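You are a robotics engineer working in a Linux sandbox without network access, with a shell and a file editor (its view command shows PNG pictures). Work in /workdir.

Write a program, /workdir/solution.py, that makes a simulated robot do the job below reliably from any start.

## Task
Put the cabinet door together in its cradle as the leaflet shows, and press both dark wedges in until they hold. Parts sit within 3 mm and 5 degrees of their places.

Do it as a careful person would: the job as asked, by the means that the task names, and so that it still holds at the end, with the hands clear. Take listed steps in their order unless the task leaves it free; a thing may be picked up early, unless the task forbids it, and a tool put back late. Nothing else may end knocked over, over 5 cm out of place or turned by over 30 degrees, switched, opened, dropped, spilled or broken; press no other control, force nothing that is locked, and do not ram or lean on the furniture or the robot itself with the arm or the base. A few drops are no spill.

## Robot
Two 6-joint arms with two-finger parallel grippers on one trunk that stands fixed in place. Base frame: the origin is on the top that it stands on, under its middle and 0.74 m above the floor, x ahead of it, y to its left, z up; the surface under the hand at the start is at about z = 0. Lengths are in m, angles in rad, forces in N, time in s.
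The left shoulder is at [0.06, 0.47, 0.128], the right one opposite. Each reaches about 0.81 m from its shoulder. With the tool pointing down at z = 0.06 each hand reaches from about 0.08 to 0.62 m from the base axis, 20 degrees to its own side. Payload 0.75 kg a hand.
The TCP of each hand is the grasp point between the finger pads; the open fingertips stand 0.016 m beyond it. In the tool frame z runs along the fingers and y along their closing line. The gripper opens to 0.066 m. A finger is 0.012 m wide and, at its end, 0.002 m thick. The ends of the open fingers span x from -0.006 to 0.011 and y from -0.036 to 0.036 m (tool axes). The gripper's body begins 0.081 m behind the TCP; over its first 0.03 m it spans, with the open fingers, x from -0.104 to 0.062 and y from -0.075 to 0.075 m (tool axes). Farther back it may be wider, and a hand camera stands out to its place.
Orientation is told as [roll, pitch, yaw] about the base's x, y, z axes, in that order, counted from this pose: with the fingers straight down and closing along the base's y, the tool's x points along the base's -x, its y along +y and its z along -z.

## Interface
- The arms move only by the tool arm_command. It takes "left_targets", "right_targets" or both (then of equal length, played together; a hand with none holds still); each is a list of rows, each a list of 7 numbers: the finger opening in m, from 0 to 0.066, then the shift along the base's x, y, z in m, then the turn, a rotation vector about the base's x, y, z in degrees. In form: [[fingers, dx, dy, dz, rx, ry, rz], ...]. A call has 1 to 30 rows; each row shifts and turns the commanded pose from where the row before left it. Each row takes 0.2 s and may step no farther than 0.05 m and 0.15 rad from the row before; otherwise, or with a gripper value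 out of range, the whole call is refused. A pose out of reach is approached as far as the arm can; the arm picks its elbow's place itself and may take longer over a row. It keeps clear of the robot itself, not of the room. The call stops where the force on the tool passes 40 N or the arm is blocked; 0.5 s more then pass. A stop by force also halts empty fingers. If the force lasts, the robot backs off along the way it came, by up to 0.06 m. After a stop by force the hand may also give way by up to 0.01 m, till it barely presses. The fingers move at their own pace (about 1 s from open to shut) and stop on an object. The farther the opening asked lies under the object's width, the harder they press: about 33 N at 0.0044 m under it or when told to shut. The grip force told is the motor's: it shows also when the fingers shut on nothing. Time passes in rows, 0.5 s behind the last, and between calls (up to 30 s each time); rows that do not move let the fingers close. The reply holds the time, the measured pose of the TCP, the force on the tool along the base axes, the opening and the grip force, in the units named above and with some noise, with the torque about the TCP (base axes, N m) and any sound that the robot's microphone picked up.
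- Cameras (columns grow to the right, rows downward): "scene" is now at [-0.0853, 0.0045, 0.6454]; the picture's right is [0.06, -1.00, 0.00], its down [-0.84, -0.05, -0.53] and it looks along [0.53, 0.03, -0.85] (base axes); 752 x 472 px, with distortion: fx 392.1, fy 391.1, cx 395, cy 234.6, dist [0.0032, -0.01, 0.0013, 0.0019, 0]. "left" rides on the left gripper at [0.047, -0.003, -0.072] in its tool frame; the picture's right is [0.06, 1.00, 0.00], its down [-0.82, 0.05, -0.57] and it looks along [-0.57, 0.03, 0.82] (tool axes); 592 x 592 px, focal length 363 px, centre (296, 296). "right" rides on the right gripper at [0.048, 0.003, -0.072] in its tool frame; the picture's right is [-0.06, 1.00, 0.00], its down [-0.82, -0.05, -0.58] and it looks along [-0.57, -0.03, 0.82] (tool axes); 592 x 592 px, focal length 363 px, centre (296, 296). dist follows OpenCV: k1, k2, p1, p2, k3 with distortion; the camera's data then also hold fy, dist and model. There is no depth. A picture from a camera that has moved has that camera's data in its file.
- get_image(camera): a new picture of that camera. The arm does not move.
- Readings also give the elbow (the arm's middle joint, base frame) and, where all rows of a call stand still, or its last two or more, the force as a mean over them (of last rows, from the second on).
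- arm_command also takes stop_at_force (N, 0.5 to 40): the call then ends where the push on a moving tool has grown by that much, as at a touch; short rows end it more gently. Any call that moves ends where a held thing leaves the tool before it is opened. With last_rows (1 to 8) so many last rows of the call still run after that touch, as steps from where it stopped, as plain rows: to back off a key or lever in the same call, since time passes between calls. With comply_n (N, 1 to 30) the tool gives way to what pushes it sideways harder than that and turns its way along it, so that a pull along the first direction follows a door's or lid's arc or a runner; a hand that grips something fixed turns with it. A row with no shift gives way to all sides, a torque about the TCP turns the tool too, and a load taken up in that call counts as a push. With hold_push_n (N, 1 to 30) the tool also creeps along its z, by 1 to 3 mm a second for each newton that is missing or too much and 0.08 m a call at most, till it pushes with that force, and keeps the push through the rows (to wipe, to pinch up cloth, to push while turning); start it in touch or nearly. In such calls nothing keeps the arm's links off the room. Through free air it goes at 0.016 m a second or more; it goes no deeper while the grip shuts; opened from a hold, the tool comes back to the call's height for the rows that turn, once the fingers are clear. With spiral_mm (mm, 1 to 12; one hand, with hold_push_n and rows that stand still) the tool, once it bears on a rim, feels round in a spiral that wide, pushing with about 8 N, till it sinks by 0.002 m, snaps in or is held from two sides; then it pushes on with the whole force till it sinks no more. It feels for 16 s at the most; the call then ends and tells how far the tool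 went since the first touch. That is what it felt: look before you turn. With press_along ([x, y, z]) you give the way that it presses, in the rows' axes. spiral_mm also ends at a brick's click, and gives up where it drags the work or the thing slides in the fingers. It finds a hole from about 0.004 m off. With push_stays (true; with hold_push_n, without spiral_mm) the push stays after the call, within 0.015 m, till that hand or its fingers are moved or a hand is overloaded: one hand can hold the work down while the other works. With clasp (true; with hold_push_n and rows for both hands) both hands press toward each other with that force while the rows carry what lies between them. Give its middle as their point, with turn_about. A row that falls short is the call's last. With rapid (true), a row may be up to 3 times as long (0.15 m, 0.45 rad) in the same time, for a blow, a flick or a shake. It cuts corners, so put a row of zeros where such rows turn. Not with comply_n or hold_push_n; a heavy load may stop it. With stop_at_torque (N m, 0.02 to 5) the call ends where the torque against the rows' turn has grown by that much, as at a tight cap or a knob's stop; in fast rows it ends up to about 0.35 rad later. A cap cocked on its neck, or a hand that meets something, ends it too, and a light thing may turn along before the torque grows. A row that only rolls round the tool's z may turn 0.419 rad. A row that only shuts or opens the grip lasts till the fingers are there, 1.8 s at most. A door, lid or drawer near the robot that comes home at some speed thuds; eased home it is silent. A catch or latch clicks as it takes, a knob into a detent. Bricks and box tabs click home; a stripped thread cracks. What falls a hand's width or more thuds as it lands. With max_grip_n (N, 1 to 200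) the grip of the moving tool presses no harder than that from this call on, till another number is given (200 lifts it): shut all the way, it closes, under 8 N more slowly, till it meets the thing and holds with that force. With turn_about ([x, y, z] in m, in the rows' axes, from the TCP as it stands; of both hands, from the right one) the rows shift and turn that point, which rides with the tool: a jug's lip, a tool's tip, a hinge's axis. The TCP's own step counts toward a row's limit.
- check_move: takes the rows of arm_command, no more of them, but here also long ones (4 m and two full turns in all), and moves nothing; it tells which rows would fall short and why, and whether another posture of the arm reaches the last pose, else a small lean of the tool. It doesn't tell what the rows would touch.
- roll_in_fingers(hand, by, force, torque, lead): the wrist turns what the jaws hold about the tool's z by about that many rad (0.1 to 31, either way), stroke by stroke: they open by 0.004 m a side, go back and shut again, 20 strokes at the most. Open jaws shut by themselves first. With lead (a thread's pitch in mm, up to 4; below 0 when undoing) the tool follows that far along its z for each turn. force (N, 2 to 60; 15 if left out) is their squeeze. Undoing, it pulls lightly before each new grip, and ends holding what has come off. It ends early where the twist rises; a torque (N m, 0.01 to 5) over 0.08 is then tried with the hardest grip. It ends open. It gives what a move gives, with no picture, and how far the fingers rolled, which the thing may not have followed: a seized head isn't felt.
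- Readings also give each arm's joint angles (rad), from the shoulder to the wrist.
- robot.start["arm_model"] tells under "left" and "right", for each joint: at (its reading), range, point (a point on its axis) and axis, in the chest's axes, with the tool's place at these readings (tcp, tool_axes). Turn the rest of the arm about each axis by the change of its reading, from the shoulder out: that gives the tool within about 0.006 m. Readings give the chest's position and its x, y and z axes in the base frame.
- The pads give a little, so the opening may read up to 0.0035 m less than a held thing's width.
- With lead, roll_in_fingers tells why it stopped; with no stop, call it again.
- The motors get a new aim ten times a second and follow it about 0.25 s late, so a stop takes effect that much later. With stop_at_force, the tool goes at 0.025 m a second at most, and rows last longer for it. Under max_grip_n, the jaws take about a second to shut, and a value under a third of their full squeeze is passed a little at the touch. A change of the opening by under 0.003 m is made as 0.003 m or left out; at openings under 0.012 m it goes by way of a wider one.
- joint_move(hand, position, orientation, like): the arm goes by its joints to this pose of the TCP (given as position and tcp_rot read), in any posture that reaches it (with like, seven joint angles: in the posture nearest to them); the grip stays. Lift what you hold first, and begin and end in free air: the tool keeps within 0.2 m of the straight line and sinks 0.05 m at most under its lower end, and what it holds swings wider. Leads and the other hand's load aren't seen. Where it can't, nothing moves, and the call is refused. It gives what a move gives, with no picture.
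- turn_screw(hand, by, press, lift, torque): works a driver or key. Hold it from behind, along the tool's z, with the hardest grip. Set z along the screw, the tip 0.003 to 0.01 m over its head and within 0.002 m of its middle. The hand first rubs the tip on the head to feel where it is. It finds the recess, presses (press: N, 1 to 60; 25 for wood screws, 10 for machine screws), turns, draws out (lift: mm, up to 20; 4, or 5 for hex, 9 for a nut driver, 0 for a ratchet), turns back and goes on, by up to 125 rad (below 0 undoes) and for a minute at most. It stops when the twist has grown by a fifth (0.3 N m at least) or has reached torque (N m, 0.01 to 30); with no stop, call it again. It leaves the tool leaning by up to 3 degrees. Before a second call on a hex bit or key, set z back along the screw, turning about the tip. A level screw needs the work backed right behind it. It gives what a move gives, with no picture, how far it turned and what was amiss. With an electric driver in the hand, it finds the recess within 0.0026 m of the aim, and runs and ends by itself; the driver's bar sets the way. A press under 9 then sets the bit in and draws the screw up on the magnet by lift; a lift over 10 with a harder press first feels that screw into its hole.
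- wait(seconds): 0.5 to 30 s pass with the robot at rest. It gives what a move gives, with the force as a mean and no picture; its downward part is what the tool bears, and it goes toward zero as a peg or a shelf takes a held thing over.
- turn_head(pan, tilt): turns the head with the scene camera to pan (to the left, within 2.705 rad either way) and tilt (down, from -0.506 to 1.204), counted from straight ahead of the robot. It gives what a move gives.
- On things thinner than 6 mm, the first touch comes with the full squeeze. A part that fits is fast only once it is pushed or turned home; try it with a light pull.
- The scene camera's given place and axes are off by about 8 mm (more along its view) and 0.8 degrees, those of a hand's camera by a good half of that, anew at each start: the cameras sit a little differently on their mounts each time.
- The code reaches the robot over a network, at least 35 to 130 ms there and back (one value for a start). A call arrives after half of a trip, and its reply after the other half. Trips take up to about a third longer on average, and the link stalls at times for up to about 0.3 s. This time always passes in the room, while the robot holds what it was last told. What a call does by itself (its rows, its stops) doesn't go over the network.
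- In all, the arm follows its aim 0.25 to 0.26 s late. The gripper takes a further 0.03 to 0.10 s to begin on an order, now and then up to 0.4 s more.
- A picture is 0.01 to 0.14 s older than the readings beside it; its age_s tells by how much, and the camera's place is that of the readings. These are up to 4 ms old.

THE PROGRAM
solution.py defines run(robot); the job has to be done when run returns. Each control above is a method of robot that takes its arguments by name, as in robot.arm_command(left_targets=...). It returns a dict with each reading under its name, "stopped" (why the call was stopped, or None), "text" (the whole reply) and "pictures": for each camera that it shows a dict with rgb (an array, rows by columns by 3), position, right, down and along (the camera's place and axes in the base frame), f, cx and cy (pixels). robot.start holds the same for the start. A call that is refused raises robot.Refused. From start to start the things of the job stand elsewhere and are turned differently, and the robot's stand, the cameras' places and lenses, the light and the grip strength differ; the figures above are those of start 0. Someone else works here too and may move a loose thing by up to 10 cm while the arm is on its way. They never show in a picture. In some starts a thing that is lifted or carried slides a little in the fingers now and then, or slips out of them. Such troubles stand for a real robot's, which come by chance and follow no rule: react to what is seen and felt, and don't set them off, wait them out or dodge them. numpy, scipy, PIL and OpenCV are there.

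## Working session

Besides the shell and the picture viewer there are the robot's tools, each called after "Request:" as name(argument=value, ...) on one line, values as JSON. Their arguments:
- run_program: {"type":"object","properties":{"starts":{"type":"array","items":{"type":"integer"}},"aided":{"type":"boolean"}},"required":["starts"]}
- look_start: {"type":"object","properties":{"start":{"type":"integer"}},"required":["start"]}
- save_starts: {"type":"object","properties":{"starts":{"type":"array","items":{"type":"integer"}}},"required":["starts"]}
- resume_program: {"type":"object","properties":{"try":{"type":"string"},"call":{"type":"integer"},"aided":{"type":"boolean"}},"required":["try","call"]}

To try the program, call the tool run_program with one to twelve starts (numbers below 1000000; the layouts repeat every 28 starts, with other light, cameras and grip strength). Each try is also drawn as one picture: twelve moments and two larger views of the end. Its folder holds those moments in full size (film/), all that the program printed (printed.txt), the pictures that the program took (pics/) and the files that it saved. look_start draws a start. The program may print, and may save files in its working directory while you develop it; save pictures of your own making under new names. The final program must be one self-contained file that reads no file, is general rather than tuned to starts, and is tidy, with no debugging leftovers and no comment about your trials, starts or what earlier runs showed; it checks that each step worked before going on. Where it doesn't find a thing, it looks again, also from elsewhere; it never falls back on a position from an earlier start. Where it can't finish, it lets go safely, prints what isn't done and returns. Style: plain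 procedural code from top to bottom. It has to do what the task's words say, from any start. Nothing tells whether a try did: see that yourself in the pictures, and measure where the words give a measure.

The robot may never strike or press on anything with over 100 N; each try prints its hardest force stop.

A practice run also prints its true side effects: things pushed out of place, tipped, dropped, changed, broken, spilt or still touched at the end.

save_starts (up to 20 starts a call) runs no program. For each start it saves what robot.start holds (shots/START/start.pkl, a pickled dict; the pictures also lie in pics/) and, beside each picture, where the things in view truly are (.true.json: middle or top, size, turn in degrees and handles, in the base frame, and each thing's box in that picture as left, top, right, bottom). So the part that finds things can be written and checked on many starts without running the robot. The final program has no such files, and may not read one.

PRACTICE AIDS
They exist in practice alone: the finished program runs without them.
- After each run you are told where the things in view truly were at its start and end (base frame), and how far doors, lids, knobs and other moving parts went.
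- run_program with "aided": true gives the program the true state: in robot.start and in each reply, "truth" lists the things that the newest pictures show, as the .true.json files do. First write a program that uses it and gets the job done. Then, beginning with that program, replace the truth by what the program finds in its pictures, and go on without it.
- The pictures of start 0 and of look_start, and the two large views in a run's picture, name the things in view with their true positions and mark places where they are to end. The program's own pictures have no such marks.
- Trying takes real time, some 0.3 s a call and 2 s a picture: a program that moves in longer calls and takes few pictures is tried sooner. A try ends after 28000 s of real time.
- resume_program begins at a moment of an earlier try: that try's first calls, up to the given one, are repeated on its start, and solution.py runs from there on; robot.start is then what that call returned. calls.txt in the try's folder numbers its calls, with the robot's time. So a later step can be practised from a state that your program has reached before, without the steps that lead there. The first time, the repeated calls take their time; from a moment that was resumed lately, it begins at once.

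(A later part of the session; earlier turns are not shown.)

```bash
cd /workdir; python3 -c "
import json,pickle
for s in range(30):
    d=json.load(open(f'shots/{s}/pics/000_scene.true.json'))
    st=pickle.load(open(f'shots/{s}/start.pkl','rb'))
    print('--',s, st['left_position'], st['right_position'], st['head pan, tilt'],st['pictures']['scene']['position'],st['pictures']['scene']['f'],st['pictures']['left']['f'])
    for t in d['things']:
        print('   ',t['name'],t['centre'],t['size'],t['yaw'],t['tilt'])
"
```

```text
-- 0 [0.2774, 0.0814, 0.2751] [0.3979, -0.2968, 0.236] [0.061, 1.007] [-0.0853  0.0045  0.6454] 392.1 363.4
    upper stile [0.475, 0.137, 0.023] [0.4, 0.02, 0.045] -100.0 0
    end rail [0.448, 0.208, 0.043] [0.045, 0.02, 0.208] 74.0 67
    middle rail [0.187, 0.164, 0.01] [0.045, 0.02, 0.208] 46.0 90
    end rail [0.315, 0.41, 0.01] [0.045, 0.02, 0.208] 78.0 90
    raised panel [0.334, -0.3, 0.074] [0.121, 0.016, 0.136] -90.0 1
    raised panel [0.398, -0.3, 0.074] [0.121, 0.016, 0.136] -90.0 1
    dark wedge [0.25, -0.258, 0.028] [0.012, 0.007, 0.048] -90.0 0
    dark wedge [0.25, -0.302, 0.028] [0.012, 0.007, 0.048] -90.0 0
    lower stile [0.315, 0.03, 0.035] [0.4, 0.02, 0.045] -90.0 0
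    door leaflet [0.642, 0.056, 0.133] [0.42, 0.193, 0.265] -90.0 0
-- 1 [0.3382, 0.1, 0.2349] [0.3177, -0.1519, 0.2357] [0.035, 1.051] [-0.0884  0.0025  0.6423] 364.1 363.4
    upper stile [0.483, -0.077, 0.023] [0.4, 0.02, 0.045] 104.0 0
    end rail [0.159, 0.121, 0.01] [0.045, 0.02, 0.208] 34.0 90
    middle rail [0.33, 0.458, 0.01] [0.045, 0.02, 0.208] 66.0 90
    end rail [0.477, 0.244, 0.01] [0.045, 0.02, 0.208] 161.0 90
    raised panel [0.334, -0.3, 0.074] [0.121, 0.016, 0.136] -90.0 1
    raised panel [0.398, -0.3, 0.074] [0.121, 0.016, 0.136] -90.0 1
    dark wedge [0.25, -0.258, 0.028] [0.012, 0.007, 0.048] -90.0 0
    dark wedge [0.25, -0.302, 0.028] [0.012, 0.007, 0.048] -90.0 0
    lower stile [0.315, 0.03, 0.035] [0.4, 0.02, 0.045] -90.0 0
    door leaflet [0.675, 0.024, 0.133] [0.42, 0.193, 0.265] -85.0 0
-- 2 [0.3429, 0.0794, 0.2341] [0.3065, -0.1763, 0.29] [0.134, 1.077] [-0.091   0.0093  0.6405] 396.0 363.4
    upper stile [0.195, -0.024, 0.023] [0.4, 0.02, 0.045] 69.0 0
    end rail [0.4, 0.162, 0.01] [0.045, 0.02, 0.208] 160.0 90
    middle rail [0.472, 0.24, 0.01] [0.045, 0.02, 0.208] 9.0 90
    end rail [0.16, 0.282, 0.01] [0.045, 0.02, 0.208] 57.0 90
    raised panel [0.334, -0.3, 0.074] [0.121, 0.016, 0.136] -90.0 1
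    raised panel [0.398, -0.3, 0.074] [0.121, 0.016, 0.136] -90.0 1
    dark wedge [0.25, -0.258, 0.028] [0.012, 0.007, 0.048] -90.0 0
    dark wedge [0.25, -0.302, 0.028] [0.012, 0.007, 0.048] -90.0 0
    lower stile [0.315, 0.03, 0.035] [0.4, 0.02, 0.045] -90.0 0
    door leaflet [0.664, -0.02, 0.133] [0.42, 0.193, 0.265] -85.0 0
-- 3 [0.2855, 0.0345, 0.2388] [0.3098, -0.2809, 0.2421] [-0.288, 1.082] [-0.0936 -0.0197  0.6401] 331.3 363.4
    upper stile [0.153, 0.011, 0.023] [0.4, 0.02, 0.045] 104.0 0
    end rail [0.428, 0.005, 0.01] [0.045, 0.02, 0.208] 103.0 90
    middle rail [0.317, 0.14, 0.032] [0.045, 0.02, 0.208] -134.0 98
    end rail [0.392, 0.118, 0.01] [0.045, 0.02, 0.208] 46.0 90
    raised panel [0.284, -0.35, 0.074] [0.121, 0.016, 0.136] -90.0 1
    raised panel [0.348, -0.35, 0.074] [0.121, 0.016, 0.136] -90.0 1
    dark wedge [0.2, -0.308, 0.028] [0.012, 0.007, 0.048] -90.0 0
    dark wedge [0.2, -0.352, 0.028] [0.012, 0.007, 0.048] -90.0 0
    lower stile [0.265, -0.02, 0.035] [0.4, 0.02, 0.045] -90.0 0
    door leaflet [0.629, -0.025, 0.133] [0.42, 0.193, 0.265] -89.0 0
-- 4 [0.3437, 0.0785, 0.2345] [0.4086, -0.3858, 0.2364] [0.058, 0.857] [-0.0754  0.0049  0.6575] 327.8 363.4
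    upper stile [0.179, 0.075, 0.023] [0.4, 0.02, 0.045] 84.0 0
    end rail [0.451, 0.088, 0.01] [0.045, 0.02, 0.208] 142.0 90
    middle rail [0.439, 0.183, 0.01] [0.045, 0.02, 0.208] 137.0 90
    end rail [0.418, 0.121, 0.03] [0.045, 0.02, 0.208] -11.0 90
    raised panel [0.334, -0.35, 0.074] [0.121, 0.016, 0.136] -90.0 1
    raised panel [0.398, -0.35, 0.074] [0.121, 0.016, 0.136] -90.0 1
    dark wedge [0.25, -0.308, 0.028] [0.012, 0.007, 0.048] -90.0 0
    dark wedge [0.25, -0.352, 0.028] [0.012, 0.007, 0.048] -90.0 0
    lower stile [0.315, -0.02, 0.035] [0.4, 0.02, 0.045] -90.0 0
    door leaflet [0.655, -0.042, 0.133] [0.42, 0.193, 0.265] -88.0 0
-- 5 [0.2857, 0.034, 0.2387] [0.4131, -0.3366, 0.2415] [-0.147, 0.771] [-0.0715 -0.0132  0.6649] 394.9 363.4
    upper stile [0.487, -0.116, 0.023] [0.4, 0.02, 0.045] 99.0 0
    end rail [0.503, 0.244, 0.01] [0.045, 0.02, 0.208] -54.0 90
    middle rail [0.461, 0.276, 0.01] [0.045, 0.02, 0.208] -50.0 90
    end rail [0.492, 0.083, 0.01] [0.045, 0.02, 0.208] -152.0 90
    raised panel [0.334, -0.3, 0.074] [0.121, 0.016, 0.136] -90.0 1
    raised panel [0.398, -0.3, 0.074] [0.121, 0.016, 0.136] -90.0 1
    dark wedge [0.25, -0.258, 0.028] [0.012, 0.007, 0.048] -90.0 0
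    dark wedge [0.25, -0.302, 0.028] [0.012, 0.007, 0.048] -90.0 0
    lower stile [0.315, 0.03, 0.035] [0.4, 0.02, 0.045] -90.0 0
    door leaflet [0.673, 0.061, 0.133] [0.42, 0.193, 0.265] -97.0 0
-- 6 [0.3508, 0.0413, 0.2336] [0.3196, -0.2699, 0.2984] [0.178, 0.997] [-0.0857  0.0133  0.6461] 315.9 363.4
    upper stile [0.164, -0.016, 0.023] [0.4, 0.02, 0.045] -86.0 0
    end rail [0.446, 0.212, 0.01] [0.045, 0.02, 0.208] 148.0 90
    middle rail [0.279, 0.386, 0.01] [0.045, 0.02, 0.208] 71.0 90
    end rail [0.419, 0.056, 0.01] [0.045, 0.02, 0.208] -50.0 90
    raised panel [0.284, -0.35, 0.074] [0.121, 0.016, 0.136] -90.0 1
    raised panel [0.348, -0.35, 0.074] [0.121, 0.016, 0.136] -90.0 1
    dark wedge [0.2, -0.308, 0.028] [0.012, 0.007, 0.048] -90.0 0
    dark wedge [0.2, -0.352, 0.028] [0.012, 0.007, 0.048] -90.0 0
    lower stile [0.265, -0.02, 0.035] [0.4, 0.02, 0.045] -90.0 0
    door leaflet [0.645, -0.035, 0.133] [0.42, 0.193, 0.265] -90.0 0
-- 7 [0.3952, 0.4685, 0.2539] [0.3053, -0.2865, 0.2616] [-0.047, 1.14] [-0.0953 -0.0031  0.6362] 340.0 363.4
    upper stile [0.088, 0.009, 0.023] [0.4, 0.02, 0.045] -85.0 0
    end rail [0.444, 0.182, 0.01] [0.045, 0.02, 0.208] -65.0 90
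    middle rail [0.253, 0.361, 0.01] [0.045, 0.02, 0.208] -83.0 90
    end rail [0.336, 0.23, 0.01] [0.045, 0.02, 0.208] 89.0 90
    raised panel [0.234, -0.35, 0.074] [0.121, 0.016, 0.136] -90.0 1
    raised panel [0.298, -0.35, 0.074] [0.121, 0.016, 0.136] -90.0 1
    dark wedge [0.15, -0.308, 0.028] [0.012, 0.007, 0.048] -90.0 0
    dark wedge [0.15, -0.352, 0.028] [0.012, 0.007, 0.048] -90.0 0
    door leaflet [0.527, -0.146, 0.133] [0.42, 0.193, 0.265] -73.0 0
    lower stile [0.215, -0.02, 0.035] [0.4, 0.02, 0.045] -90.0 0
-- 8 [0.2845, 0.0469, 0.2634] [0.3494, -0.2286, 0.2363] [0.122, 1.075] [-0.0907  0.0085  0.6405] 418.9 363.4
    upper stile [0.375, -0.099, 0.023] [0.4, 0.02, 0.045] -103.0 0
    end rail [0.039, 0.219, 0.01] [0.045, 0.02, 0.208] 125.0 90
    middle rail [0.394, 0.434, 0.01] [0.045, 0.02, 0.208] 105.0 90
    end rail [0.401, 0.211, 0.01] [0.045, 0.02, 0.208] -148.0 90
    raised panel [0.234, -0.3, 0.074] [0.121, 0.016, 0.136] -90.0 1
    raised panel [0.298, -0.3, 0.074] [0.121, 0.016, 0.136] -90.0 1
    dark wedge [0.15, -0.258, 0.028] [0.012, 0.007, 0.048] -90.0 0
    dark wedge [0.15, -0.302, 0.028] [0.012, 0.007, 0.048] -90.0 0
    lower stile [0.215, 0.03, 0.035] [0.4, 0.02, 0.045] -90.0 0
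    door leaflet [0.586, 0.042, 0.133] [0.42, 0.193, 0.265] -90.0 0
-- 9 [0.2752, 0.0883, 0.2871] [0.3054, -0.1775, 0.241] [-0.066, 1.065] [-0.0897 -0.0047  0.6411] 365.8 363.4
    upper stile [0.172, 0.078, 0.023] [0.4, 0.02, 0.045] -117.0 0
    end rail [0.569, 0.335, 0.01] [0.045, 0.02, 0.208] 67.0 90
    middle rail [0.427, 0.043, 0.023] [0.045, 0.02, 0.208] -105.0 90
    end rail [0.467, 0.208, 0.01] [0.045, 0.02, 0.208] 29.0 90
    raised panel [0.334, -0.3, 0.074] [0.121, 0.016, 0.136] -90.0 1
    raised panel [0.398, -0.3, 0.074] [0.121, 0.016, 0.136] -90.0 1
    dark wedge [0.25, -0.258, 0.028] [0.012, 0.007, 0.048] -90.0 0
    dark wedge [0.25, -0.302, 0.028] [0.012, 0.007, 0.048] -90.0 0
    lower stile [0.315, 0.03, 0.035] [0.4, 0.02, 0.045] -90.0 0
    door leaflet [0.568, -0.107, 0.133] [0.42, 0.193, 0.265] -87.0 0
-- 10 [0.3487, 0.0512, 0.2386] [0.3026, -0.1821, 0.2412] [-0.051, 1.164] [-0.0973 -0.0031  0.6346] 365.8 363.4
    upper stile [0.133, 0.105, 0.023] [0.4, 0.02, 0.045] -95.0 0
    end rail [0.405, 0.165, 0.023] [0.045, 0.02, 0.208] -44.0 101
    middle rail [0.415, 0.284, 0.01] [0.045, 0.02, 0.208] 152.0 90
    end rail [0.392, 0.097, 0.01] [0.045, 0.02, 0.208] 48.0 90
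    raised panel [0.234, -0.3, 0.074] [0.121, 0.016, 0.136] -90.0 1
    raised panel [0.298, -0.3, 0.074] [0.121, 0.016, 0.136] -90.0 1
    dark wedge [0.15, -0.258, 0.028] [0.012, 0.007, 0.048] -90.0 0
    dark wedge [0.15, -0.302, 0.028] [0.012, 0.007, 0.048] -90.0 0
    lower stile [0.215, 0.03, 0.035] [0.4, 0.02, 0.045] -90.0 0
    door leaflet [0.584, 0.03, 0.133] [0.42, 0.193, 0.265] -90.0 0
-- 11 [0.3422, 0.0861, 0.2397] [0.3037, -0.1812, 0.2761] [0.063, 1.077] [-0.0905  0.0044  0.6404] 357.2 363.4
    upper stile [0.174, 0.004, 0.023] [0.4, 0.02, 0.045] 103.0 0
    end rail [0.479, 0.112, 0.01] [0.045, 0.02, 0.208] -89.0 90
    middle rail [0.558, 0.389, 0.01] [0.045, 0.02, 0.208] 25.0 90
    end rail [0.475, 0.397, 0.01] [0.045, 0.02, 0.208] 177.0 90
    raised panel [0.334, -0.3, 0.074] [0.121, 0.016, 0.136] -90.0 1
    raised panel [0.398, -0.3, 0.074] [0.121, 0.016, 0.136] -90.0 1
    dark wedge [0.25, -0.258, 0.028] [0.012, 0.007, 0.048] -90.0 0
    dark wedge [0.25, -0.302, 0.028] [0.012, 0.007, 0.048] -90.0 0
    lower stile [0.315, 0.03, 0.035] [0.4, 0.02, 0.045] -90.0 0
    door leaflet [0.686, 0.035, 0.133] [0.42, 0.193, 0.265] -90.0 0
-- 12 [0.3945, 0.4694, 0.2022] [0.3194, -0.4097, 0.328] [0.005, 1.157] [-9.67e-02  3.00e-04  6.35e-01] 398.3 363.4
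    upper stile [0.235, -0.039, 0.023] [0.4, 0.02, 0.045] -90.0 0
    end rail [0.165, 0.043, 0.01] [0.045, 0.02, 0.208] -167.0 90
    middle rail [0.09, 0.159, 0.01] [0.045, 0.02, 0.208] -47.0 90
    end rail [0.377, 0.126, 0.023] [0.045, 0.02, 0.208] -86.0 90
    raised panel [0.334, -0.35, 0.074] [0.121, 0.016, 0.136] -90.0 1
    raised panel [0.398, -0.35, 0.074] [0.121, 0.016, 0.136] -90.0 1
    dark wedge [0.25, -0.308, 0.028] [0.012, 0.007, 0.048] -90.0 0
    dark wedge [0.25, -0.352, 0.028] [0.012, 0.007, 0.048] -90.0 0
-- 13 [0.3333, 0.1159, 0.2395] [0.3151, -0.16, 0.2407] [0.094, 0.991] [-0.0843  0.0071  0.6467] 329.3 363.4
    upper stile [0.134, 0.068, 0.023] [0.4, 0.02, 0.045] -76.0 0
    end rail [0.424, 0.067, 0.01] [0.045, 0.02, 0.208] 28.0 90
    middle rail [0.49, 0.321, 0.01] [0.045, 0.02, 0.208] 137.0 90
    end rail [0.334, 0.459, 0.01] [0.045, 0.02, 0.208] -112.0 90
    raised panel [0.334, -0.3, 0.074] [0.121, 0.016, 0.136] -90.0 1
    raised panel [0.398, -0.3, 0.074] [0.121, 0.016, 0.136] -90.0 1
    dark wedge [0.25, -0.258, 0.028] [0.012, 0.007, 0.048] -90.0 0
    dark wedge [0.25, -0.302, 0.028] [0.012, 0.007, 0.048] -90.0 0
    lower stile [0.315, 0.03, 0.035] [0.4, 0.02, 0.045] -90.0 0
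    door leaflet [0.67, 0.167, 0.133] [0.42, 0.193, 0.265] -83.0 0
-- 14 [0.3967, 0.4687, 0.2955] [0.3565, -0.349, 0.3025] [-0.131, 0.941] [-0.0812 -0.0103  0.6506] 399.4 363.4
    upper stile [0.207, -0.11, 0.023] [0.4, 0.02, 0.045] -79.0 0
    end rail [0.517, 0.147, 0.01] [0.045, 0.02, 0.208] -95.0 90
    middle rail [0.224, 0.3, 0.01] [0.045, 0.02, 0.208] -89.0 90
    end rail [0.402, 0.004, 0.01] [0.045, 0.02, 0.208] -15.0 90
    raised panel [0.334, -0.4, 0.074] [0.121, 0.016, 0.136] -90.0 1
    raised panel [0.398, -0.4, 0.074] [0.121, 0.016, 0.136] -90.0 1
    dark wedge [0.25, -0.358, 0.028] [0.012, 0.007, 0.048] -90.0 0
    dark wedge [0.25, -0.402, 0.028] [0.012, 0.007, 0.048] -90.0 0
    door leaflet [0.61, -0.177, 0.133] [0.42, 0.193, 0.265] -73.0 0
    lower stile [0.315, -0.07, 0.035] [0.4, 0.02, 0.045] -90.0 0
-- 15 [0.3448, 0.0745, 0.2341] [0.2851, -0.2093, 0.2994] [0.227, 1.068] [-0.0914  0.0159  0.641 ] 346.2 363.4
    upper stile [0.157, 0.102, 0.023] [0.4, 0.02, 0.045] -93.0 0
    end rail [0.32, 0.458, 0.01] [0.045, 0.02, 0.208] -139.0 90
    middle rail [0.246, 0.08, 0.01] [0.045, 0.02, 0.208] 171.0 90
    end rail [0.588, 0.292, 0.023] [0.045, 0.02, 0.208] -119.0 90
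    raised panel [0.334, -0.3, 0.074] [0.121, 0.016, 0.136] -90.0 1
    raised panel [0.398, -0.3, 0.074] [0.121, 0.016, 0.136] -90.0 1
    dark wedge [0.25, -0.258, 0.028] [0.012, 0.007, 0.048] -90.0 0
    dark wedge [0.25, -0.302, 0.028] [0.012, 0.007, 0.048] -90.0 0
    lower stile [0.315, 0.03, 0.035] [0.4, 0.02, 0.045] -90.0 0
    door leaflet [0.594, -0.099, 0.133] [0.42, 0.193, 0.265] -77.0 0
-- 16 [0.3365, 0.109, 0.2394] [0.296, -0.1933, 0.2926] [0.237, 1.075] [-0.0922  0.0163  0.6405] 316.0 363.4
    upper stile [0.198, -0.001, 0.023] [0.4, 0.02, 0.045] 99.0 0
    end rail [0.544, 0.323, 0.01] [0.045, 0.02, 0.208] -11.0 90
    middle rail [0.345, 0.402, 0.01] [0.045, 0.02, 0.208] -71.0 90
    end rail [0.624, 0.498, 0.01] [0.045, 0.02, 0.208] 63.0 90
    raised panel [0.334, -0.3, 0.074] [0.121, 0.016, 0.136] -90.0 1
    raised panel [0.398, -0.3, 0.074] [0.121, 0.016, 0.136] -90.0 1
    dark wedge [0.25, -0.258, 0.028] [0.012, 0.007, 0.048] -90.0 0
    dark wedge [0.25, -0.302, 0.028] [0.012, 0.007, 0.048] -90.0 0
    lower stile [0.315, 0.03, 0.035] [0.4, 0.02, 0.045] -90.0 0
    door leaflet [0.645, -0.047, 0.133] [0.42, 0.193, 0.265] -92.0 0
-- 17 [0.2872, 0.0228, 0.2341] [0.3959, -0.3761, 0.2711] [-0.017, 0.92] [-0.0793 -0.0015  0.6522] 403.1 363.4
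    upper stile [0.245, -0.069, 0.023] [0.4, 0.02, 0.045] -91.0 0
    end rail [0.152, -0.08, 0.01] [0.045, 0.02, 0.208] 4.0 90
    middle rail [0.494, 0.222, 0.01] [0.045, 0.02, 0.208] 147.0 90
    end rail [0.19, 0.331, 0.01] [0.045, 0.02, 0.208] 116.0 90
    raised panel [0.334, -0.4, 0.074] [0.121, 0.016, 0.136] -90.0 1
    raised panel [0.398, -0.4, 0.074] [0.121, 0.016, 0.136] -90.0 1
    dark wedge [0.25, -0.358, 0.028] [0.012, 0.007, 0.048] -90.0 0
    dark wedge [0.25, -0.402, 0.028] [0.012, 0.007, 0.048] -90.0 0
    lower stile [0.315, -0.07, 0.035] [0.4, 0.02, 0.045] -90.0 0
    door leaflet [0.646, -0.139, 0.133] [0.42, 0.193, 0.265] -77.0 0
-- 18 [0.3955, 0.4685, 0.2729] [0.2921, -0.3006, 0.2799] [0.211, 1.018] [-0.0876  0.0155  0.6447] 380.7 363.4
    upper stile [0.107, 0.049, 0.023] [0.4, 0.02, 0.045] -95.0 0
    end rail [0.5, 0.352, 0.01] [0.045, 0.02, 0.208] 173.0 90
    middle rail [0.202, 0.005, 0.01] [0.045, 0.02, 0.208] -6.0 90
    end rail [0.389, 0.472, 0.023] [0.045, 0.02, 0.208] 99.0 90
    raised panel [0.334, -0.3, 0.074] [0.121, 0.016, 0.136] -90.0 1
    raised panel [0.398, -0.3, 0.074] [0.121, 0.016, 0.136] -90.0 1
    dark wedge [0.25, -0.258, 0.028] [0.012, 0.007, 0.048] -90.0 0
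    dark wedge [0.25, -0.302, 0.028] [0.012, 0.007, 0.048] -90.0 0
    lower stile [0.315, 0.03, 0.035] [0.4, 0.02, 0.045] -90.0 0
-- 19 [0.3958, 0.469, 0.2699] [0.3367, -0.2471, 0.2769] [0.003, 1.119] [-9.360e-02  3.000e-04  6.375e-01] 346.7 363.4
    upper stile [0.232, 0.028, 0.023] [0.4, 0.02, 0.045] -92.0 0
    end rail [0.471, 0.111, 0.01] [0.045, 0.02, 0.208] 24.0 90
    middle rail [0.471, 0.2, 0.02] [0.045, 0.02, 0.208] -114.0 97
    end rail [0.128, 0.017, 0.01] [0.045, 0.02, 0.208] 179.0 90
    raised panel [0.334, -0.35, 0.074] [0.121, 0.016, 0.136] -90.0 1
    raised panel [0.398, -0.35, 0.074] [0.121, 0.016, 0.136] -90.0 1
    dark wedge [0.25, -0.308, 0.028] [0.012, 0.007, 0.048] -90.0 0
    dark wedge [0.25, -0.352, 0.028] [0.012, 0.007, 0.048] -90.0 0
    lower stile [0.315, -0.02, 0.035] [0.4, 0.02, 0.045] -90.0 0
-- 20 [0.3193, 0.1508, 0.2352] [0.3116, -0.1652, 0.2359] [0.073, 1.086] [-0.0913  0.0051  0.6397] 343.1 363.4
    upper stile [0.192, 0.03, 0.023] [0.4, 0.02, 0.045] -90.0 0
    end rail [0.093, 0.079, 0.01] [0.045, 0.02, 0.208] 3.0 90
    middle rail [0.295, 0.456, 0.01] [0.045, 0.02, 0.208] 58.0 90
    end rail [0.403, 0.191, 0.01] [0.045, 0.02, 0.208] -29.0 90
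    raised panel [0.284, -0.3, 0.074] [0.121, 0.016, 0.136] -90.0 1
    raised panel [0.348, -0.3, 0.074] [0.121, 0.016, 0.136] -90.0 1
    dark wedge [0.2, -0.258, 0.028] [0.012, 0.007, 0.048] -90.0 0
    dark wedge [0.2, -0.302, 0.028] [0.012, 0.007, 0.048] -90.0 0
    lower stile [0.265, 0.03, 0.035] [0.4, 0.02, 0.045] -90.0 0
    door leaflet [0.627, -0.058, 0.133] [0.42, 0.193, 0.265] -86.0 0
-- 21 [0.3492, 0.047, 0.2338] [0.3122, -0.1634, 0.2362] [0.007, 0.946] [-8.100e-02  5.000e-04  6.501e-01] 408.4 363.4
    upper stile [0.176, 0.057, 0.023] [0.4, 0.02, 0.045] 80.0 0
    end rail [0.446, 0.399, 0.01] [0.045, 0.02, 0.208] -102.0 90
    middle rail [0.435, 0.212, 0.01] [0.045, 0.02, 0.208] 156.0 90
    end rail [0.445, -0.067, 0.01] [0.045, 0.02, 0.208] 163.0 90
    raised panel [0.334, -0.3, 0.074] [0.121, 0.016, 0.136] -90.0 1
    raised panel [0.398, -0.3, 0.074] [0.121, 0.016, 0.136] -90.0 1
    dark wedge [0.25, -0.258, 0.028] [0.012, 0.007, 0.048] -90.0 0
    dark wedge [0.25, -0.302, 0.028] [0.012, 0.007, 0.048] -90.0 0
    lower stile [0.315, 0.03, 0.035] [0.4, 0.02, 0.045] -90.0 0
    door leaflet [0.641, 0.16, 0.133] [0.42, 0.193, 0.265] -93.0 0
-- 22 [0.3956, 0.4714, 0.2583] [0.3556, -0.3252, 0.2657] [-0.059, 1.061] [-0.0893 -0.0043  0.6414] 402.9 363.4
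    upper stile [0.474, -0.108, 0.023] [0.4, 0.02, 0.045] 117.0 0
    end rail [0.125, 0.315, 0.01] [0.045, 0.02, 0.208] 110.0 90
    middle rail [0.533, 0.206, 0.01] [0.045, 0.02, 0.208] -3.0 90
    end rail [0.301, 0.127, 0.073] [0.045, 0.02, 0.208] -179.0 47
    raised panel [0.334, -0.4, 0.074] [0.121, 0.016, 0.136] -90.0 1
    raised panel [0.398, -0.4, 0.074] [0.121, 0.016, 0.136] -90.0 1
    dark wedge [0.25, -0.358, 0.028] [0.012, 0.007, 0.048] -90.0 0
    dark wedge [0.25, -0.402, 0.028] [0.012, 0.007, 0.048] -90.0 0
    lower stile [0.315, -0.071, 0.035] [0.4, 0.02, 0.045] -90.0 0
    door leaflet [0.684, -0.07, 0.133] [0.42, 0.193, 0.265] -90.0 0
-- 23 [0.3431, 0.082, 0.2572] [0.3069, -0.1748, 0.2811] [-0.103, 1.103] [-0.0927 -0.0069  0.6386] 343.6 363.4
    upper stile [0.378, 0.068, 0.023] [0.4, 0.02, 0.045] -107.0 0
    end rail [0.013, 0.119, 0.01] [0.045, 0.02, 0.208] 105.0 90
    middle rail [0.392, 0.345, 0.01] [0.045, 0.02, 0.208] -25.0 90
    end rail [0.128, 0.167, 0.017] [0.045, 0.02, 0.208] 12.0 90
    raised panel [0.234, -0.3, 0.074] [0.121, 0.016, 0.136] -90.0 1
    raised panel [0.298, -0.3, 0.074] [0.121, 0.016, 0.136] -90.0 1
    dark wedge [0.15, -0.258, 0.028] [0.012, 0.007, 0.048] -90.0 0
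    dark wedge [0.15, -0.302, 0.028] [0.012, 0.007, 0.048] -90.0 0
    lower stile [0.215, 0.03, 0.035] [0.4, 0.02, 0.045] -90.0 0
    door leaflet [0.582, -0.004, 0.133] [0.42, 0.193, 0.265] -89.0 0
-- 24 [0.3942, 0.4686, 0.2021] [0.3281, -0.3848, 0.3284] [0.084, 1.189] [-0.0996  0.0051  0.6331] 320.3 363.4
    upper stile [0.412, -0.113, 0.023] [0.4, 0.02, 0.045] 109.0 0
    end rail [0.329, 0.378, 0.01] [0.045, 0.02, 0.208] 176.0 90
    middle rail [0.123, -0.121, 0.01] [0.045, 0.02, 0.208] -153.0 90
    end rail [0.166, 0.123, 0.034] [0.045, 0.02, 0.208] 100.0 107
    raised panel [0.284, -0.4, 0.074] [0.121, 0.016, 0.136] -90.0 1
    raised panel [0.348, -0.4, 0.074] [0.121, 0.016, 0.136] -90.0 1
    dark wedge [0.2, -0.358, 0.028] [0.012, 0.007, 0.048] -90.0 0
    dark wedge [0.2, -0.402, 0.028] [0.012, 0.007, 0.048] -90.0 0
    lower stile [0.265, -0.07, 0.035] [0.4, 0.02, 0.045] -90.0 0
-- 25 [0.3472, 0.0632, 0.2389] [0.2705, -0.2288, 0.3055] [0.012, 0.949] [-0.0811  0.0009  0.6499] 335.2 363.4
    upper stile [0.147, 0.115, 0.023] [0.4, 0.02, 0.045] 107.0 0
    end rail [0.521, 0.3, 0.01] [0.045, 0.02, 0.208] 47.0 90
    middle rail [0.444, 0.054, 0.01] [0.045, 0.02, 0.208] 151.0 90
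    end rail [0.39, 0.475, 0.01] [0.045, 0.02, 0.208] -96.0 90
    raised panel [0.334, -0.3, 0.074] [0.121, 0.016, 0.136] -90.0 1
    raised panel [0.398, -0.3, 0.074] [0.121, 0.016, 0.136] -90.0 1
    dark wedge [0.25, -0.258, 0.028] [0.012, 0.007, 0.048] -90.0 0
    dark wedge [0.25, -0.302, 0.028] [0.012, 0.007, 0.048] -90.0 0
    lower stile [0.315, 0.03, 0.035] [0.4, 0.02, 0.045] -90.0 0
    door leaflet [0.602, -0.069, 0.133] [0.42, 0.193, 0.265] -98.0 0
-- 26 [0.3434, 0.0818, 0.2347] [0.3158, -0.2743, 0.277] [0.208, 0.934] [-0.0819  0.0165  0.6511] 315.5 363.4
    upper stile [0.199, -0.026, 0.023] [0.4, 0.02, 0.045] -93.0 0
    end rail [0.191, 0.223, 0.026] [0.045, 0.02, 0.208] 131.0 79
    middle rail [0.165, 0.261, 0.01] [0.045, 0.02, 0.208] 85.0 90
    end rail [0.429, 0.121, 0.01] [0.045, 0.02, 0.208] 164.0 90
    raised panel [0.334, -0.3, 0.074] [0.121, 0.016, 0.136] -90.0 1
    raised panel [0.398, -0.3, 0.074] [0.121, 0.016, 0.136] -90.0 1
    dark wedge [0.25, -0.258, 0.028] [0.012, 0.007, 0.048] -90.0 0
    dark wedge [0.25, -0.302, 0.028] [0.012, 0.007, 0.048] -90.0 0
    lower stile [0.315, 0.03, 0.035] [0.4, 0.02, 0.045] -90.0 0
    door leaflet [0.608, 0.092, 0.133] [0.42, 0.193, 0.265] -82.0 0
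-- 27 [0.3463, 0.066, 0.2342] [0.3767, -0.3593, 0.2365] [-0.014, 0.916] [-0.079  -0.0011  0.6526] 334.5 363.4
    upper stile [0.195, 0.052, 0.023] [0.4, 0.02, 0.045] -101.0 0
    end rail [0.388, 0.105, 0.038] [0.045, 0.02, 0.208] 97.0 110
    middle rail [0.382, 0.041, 0.01] [0.045, 0.02, 0.208] 4.0 90
    end rail [0.486, 0.194, 0.01] [0.045, 0.02, 0.208] 19.0 90
    raised panel [0.334, -0.3, 0.074] [0.121, 0.016, 0.136] -90.0 1
    raised panel [0.398, -0.3, 0.074] [0.121, 0.016, 0.136] -90.0 1
    dark wedge [0.25, -0.258, 0.028] [0.012, 0.007, 0.048] -90.0 0
    dark wedge [0.25, -0.302, 0.028] [0.012, 0.007, 0.048] -90.0 0
    lower stile [0.315, 0.03, 0.035] [0.4, 0.02, 0.045] -90.0 0
    door leaflet [0.674, 0.095, 0.133] [0.42, 0.193, 0.265] -91.0 0
-- 28 [0.3343, 0.1143, 0.2349] [0.3373, -0.2465, 0.237] [-0.049, 1.068] [-0.0897 -0.0034  0.641 ] 334.5 363.4
    upper stile [0.475, 0.137, 0.023] [0.4, 0.02, 0.045] -100.0 0
    end rail [0.448, 0.208, 0.043] [0.045, 0.02, 0.208] 74.0 67
    middle rail [0.187, 0.164, 0.01] [0.045, 0.02, 0.208] 46.0 90
    end rail [0.315, 0.41, 0.01] [0.045, 0.02, 0.208] 78.0 90
    raised panel [0.334, -0.3, 0.074] [0.121, 0.016, 0.136] -90.0 1
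    raised panel [0.398, -0.3, 0.074] [0.121, 0.016, 0.136] -90.0 1
    dark wedge [0.25, -0.258, 0.028] [0.012, 0.007, 0.048] -90.0 0
    dark wedge [0.25, -0.302, 0.028] [0.012, 0.007, 0.048] -90.0 0
    lower stile [0.315, 0.03, 0.035] [0.4, 0.02, 0.045] -90.0 0
    door leaflet [0.642, 0.056, 0.133] [0.42, 0.193, 0.265] -90.0 0
-- 29 [0.3438, 0.0798, 0.2344] [0.3087, -0.1698, 0.236] [-0.003, 0.995] [-8.430e-02 -2.000e-04  6.463e-01] 364.3 363.4
    upper stile [0.483, -0.077, 0.023] [0.4, 0.02, 0.045] 104.0 0
    end rail [0.159, 0.121, 0.01] [0.045, 0.02, 0.208] 34.0 90
    middle rail [0.33, 0.458, 0.01] [0.045, 0.02, 0.208] 66.0 90
    end rail [0.477, 0.244, 0.01] [0.045, 0.02, 0.208] 161.0 90
    raised panel [0.334, -0.3, 0.074] [0.121, 0.016, 0.136] -90.0 1
    raised panel [0.398, -0.3, 0.074] [0.121, 0.016, 0.136] -90.0 1
    dark wedge [0.25, -0.258, 0.028] [0.012, 0.007, 0.048] -90.0 0
    dark wedge [0.25, -0.302, 0.028] [0.012, 0.007, 0.048] -90.0 0
    lower stile [0.315, 0.03, 0.035] [0.4, 0.02, 0.045] -90.0 0
    door leaflet [0.675, 0.024, 0.133] [0.42, 0.193, 0.265] -85.0 0
```

```bash
cd /workdir; mkdir -p v; python3 -c "
from PIL import Image, ImageDraw
import pickle
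for k in range(5):
    M=Image.new('RGB',(752*2,472*3))
    for i in range(6):
        s=k*6+i
        st=pickle.load(open(f'shots/{s}/start.pkl','rb'))
        im=Image.fromarray(st['pictures']['scene']['rgb']); ImageDraw.Draw(im).text((5,5),str(s),fill=(255,0,0))
        M.paste(im,((i%2)*752,(i//2)*472))
    M.save(f'v/m{k}.png')
"
```

```text
(no output)
```

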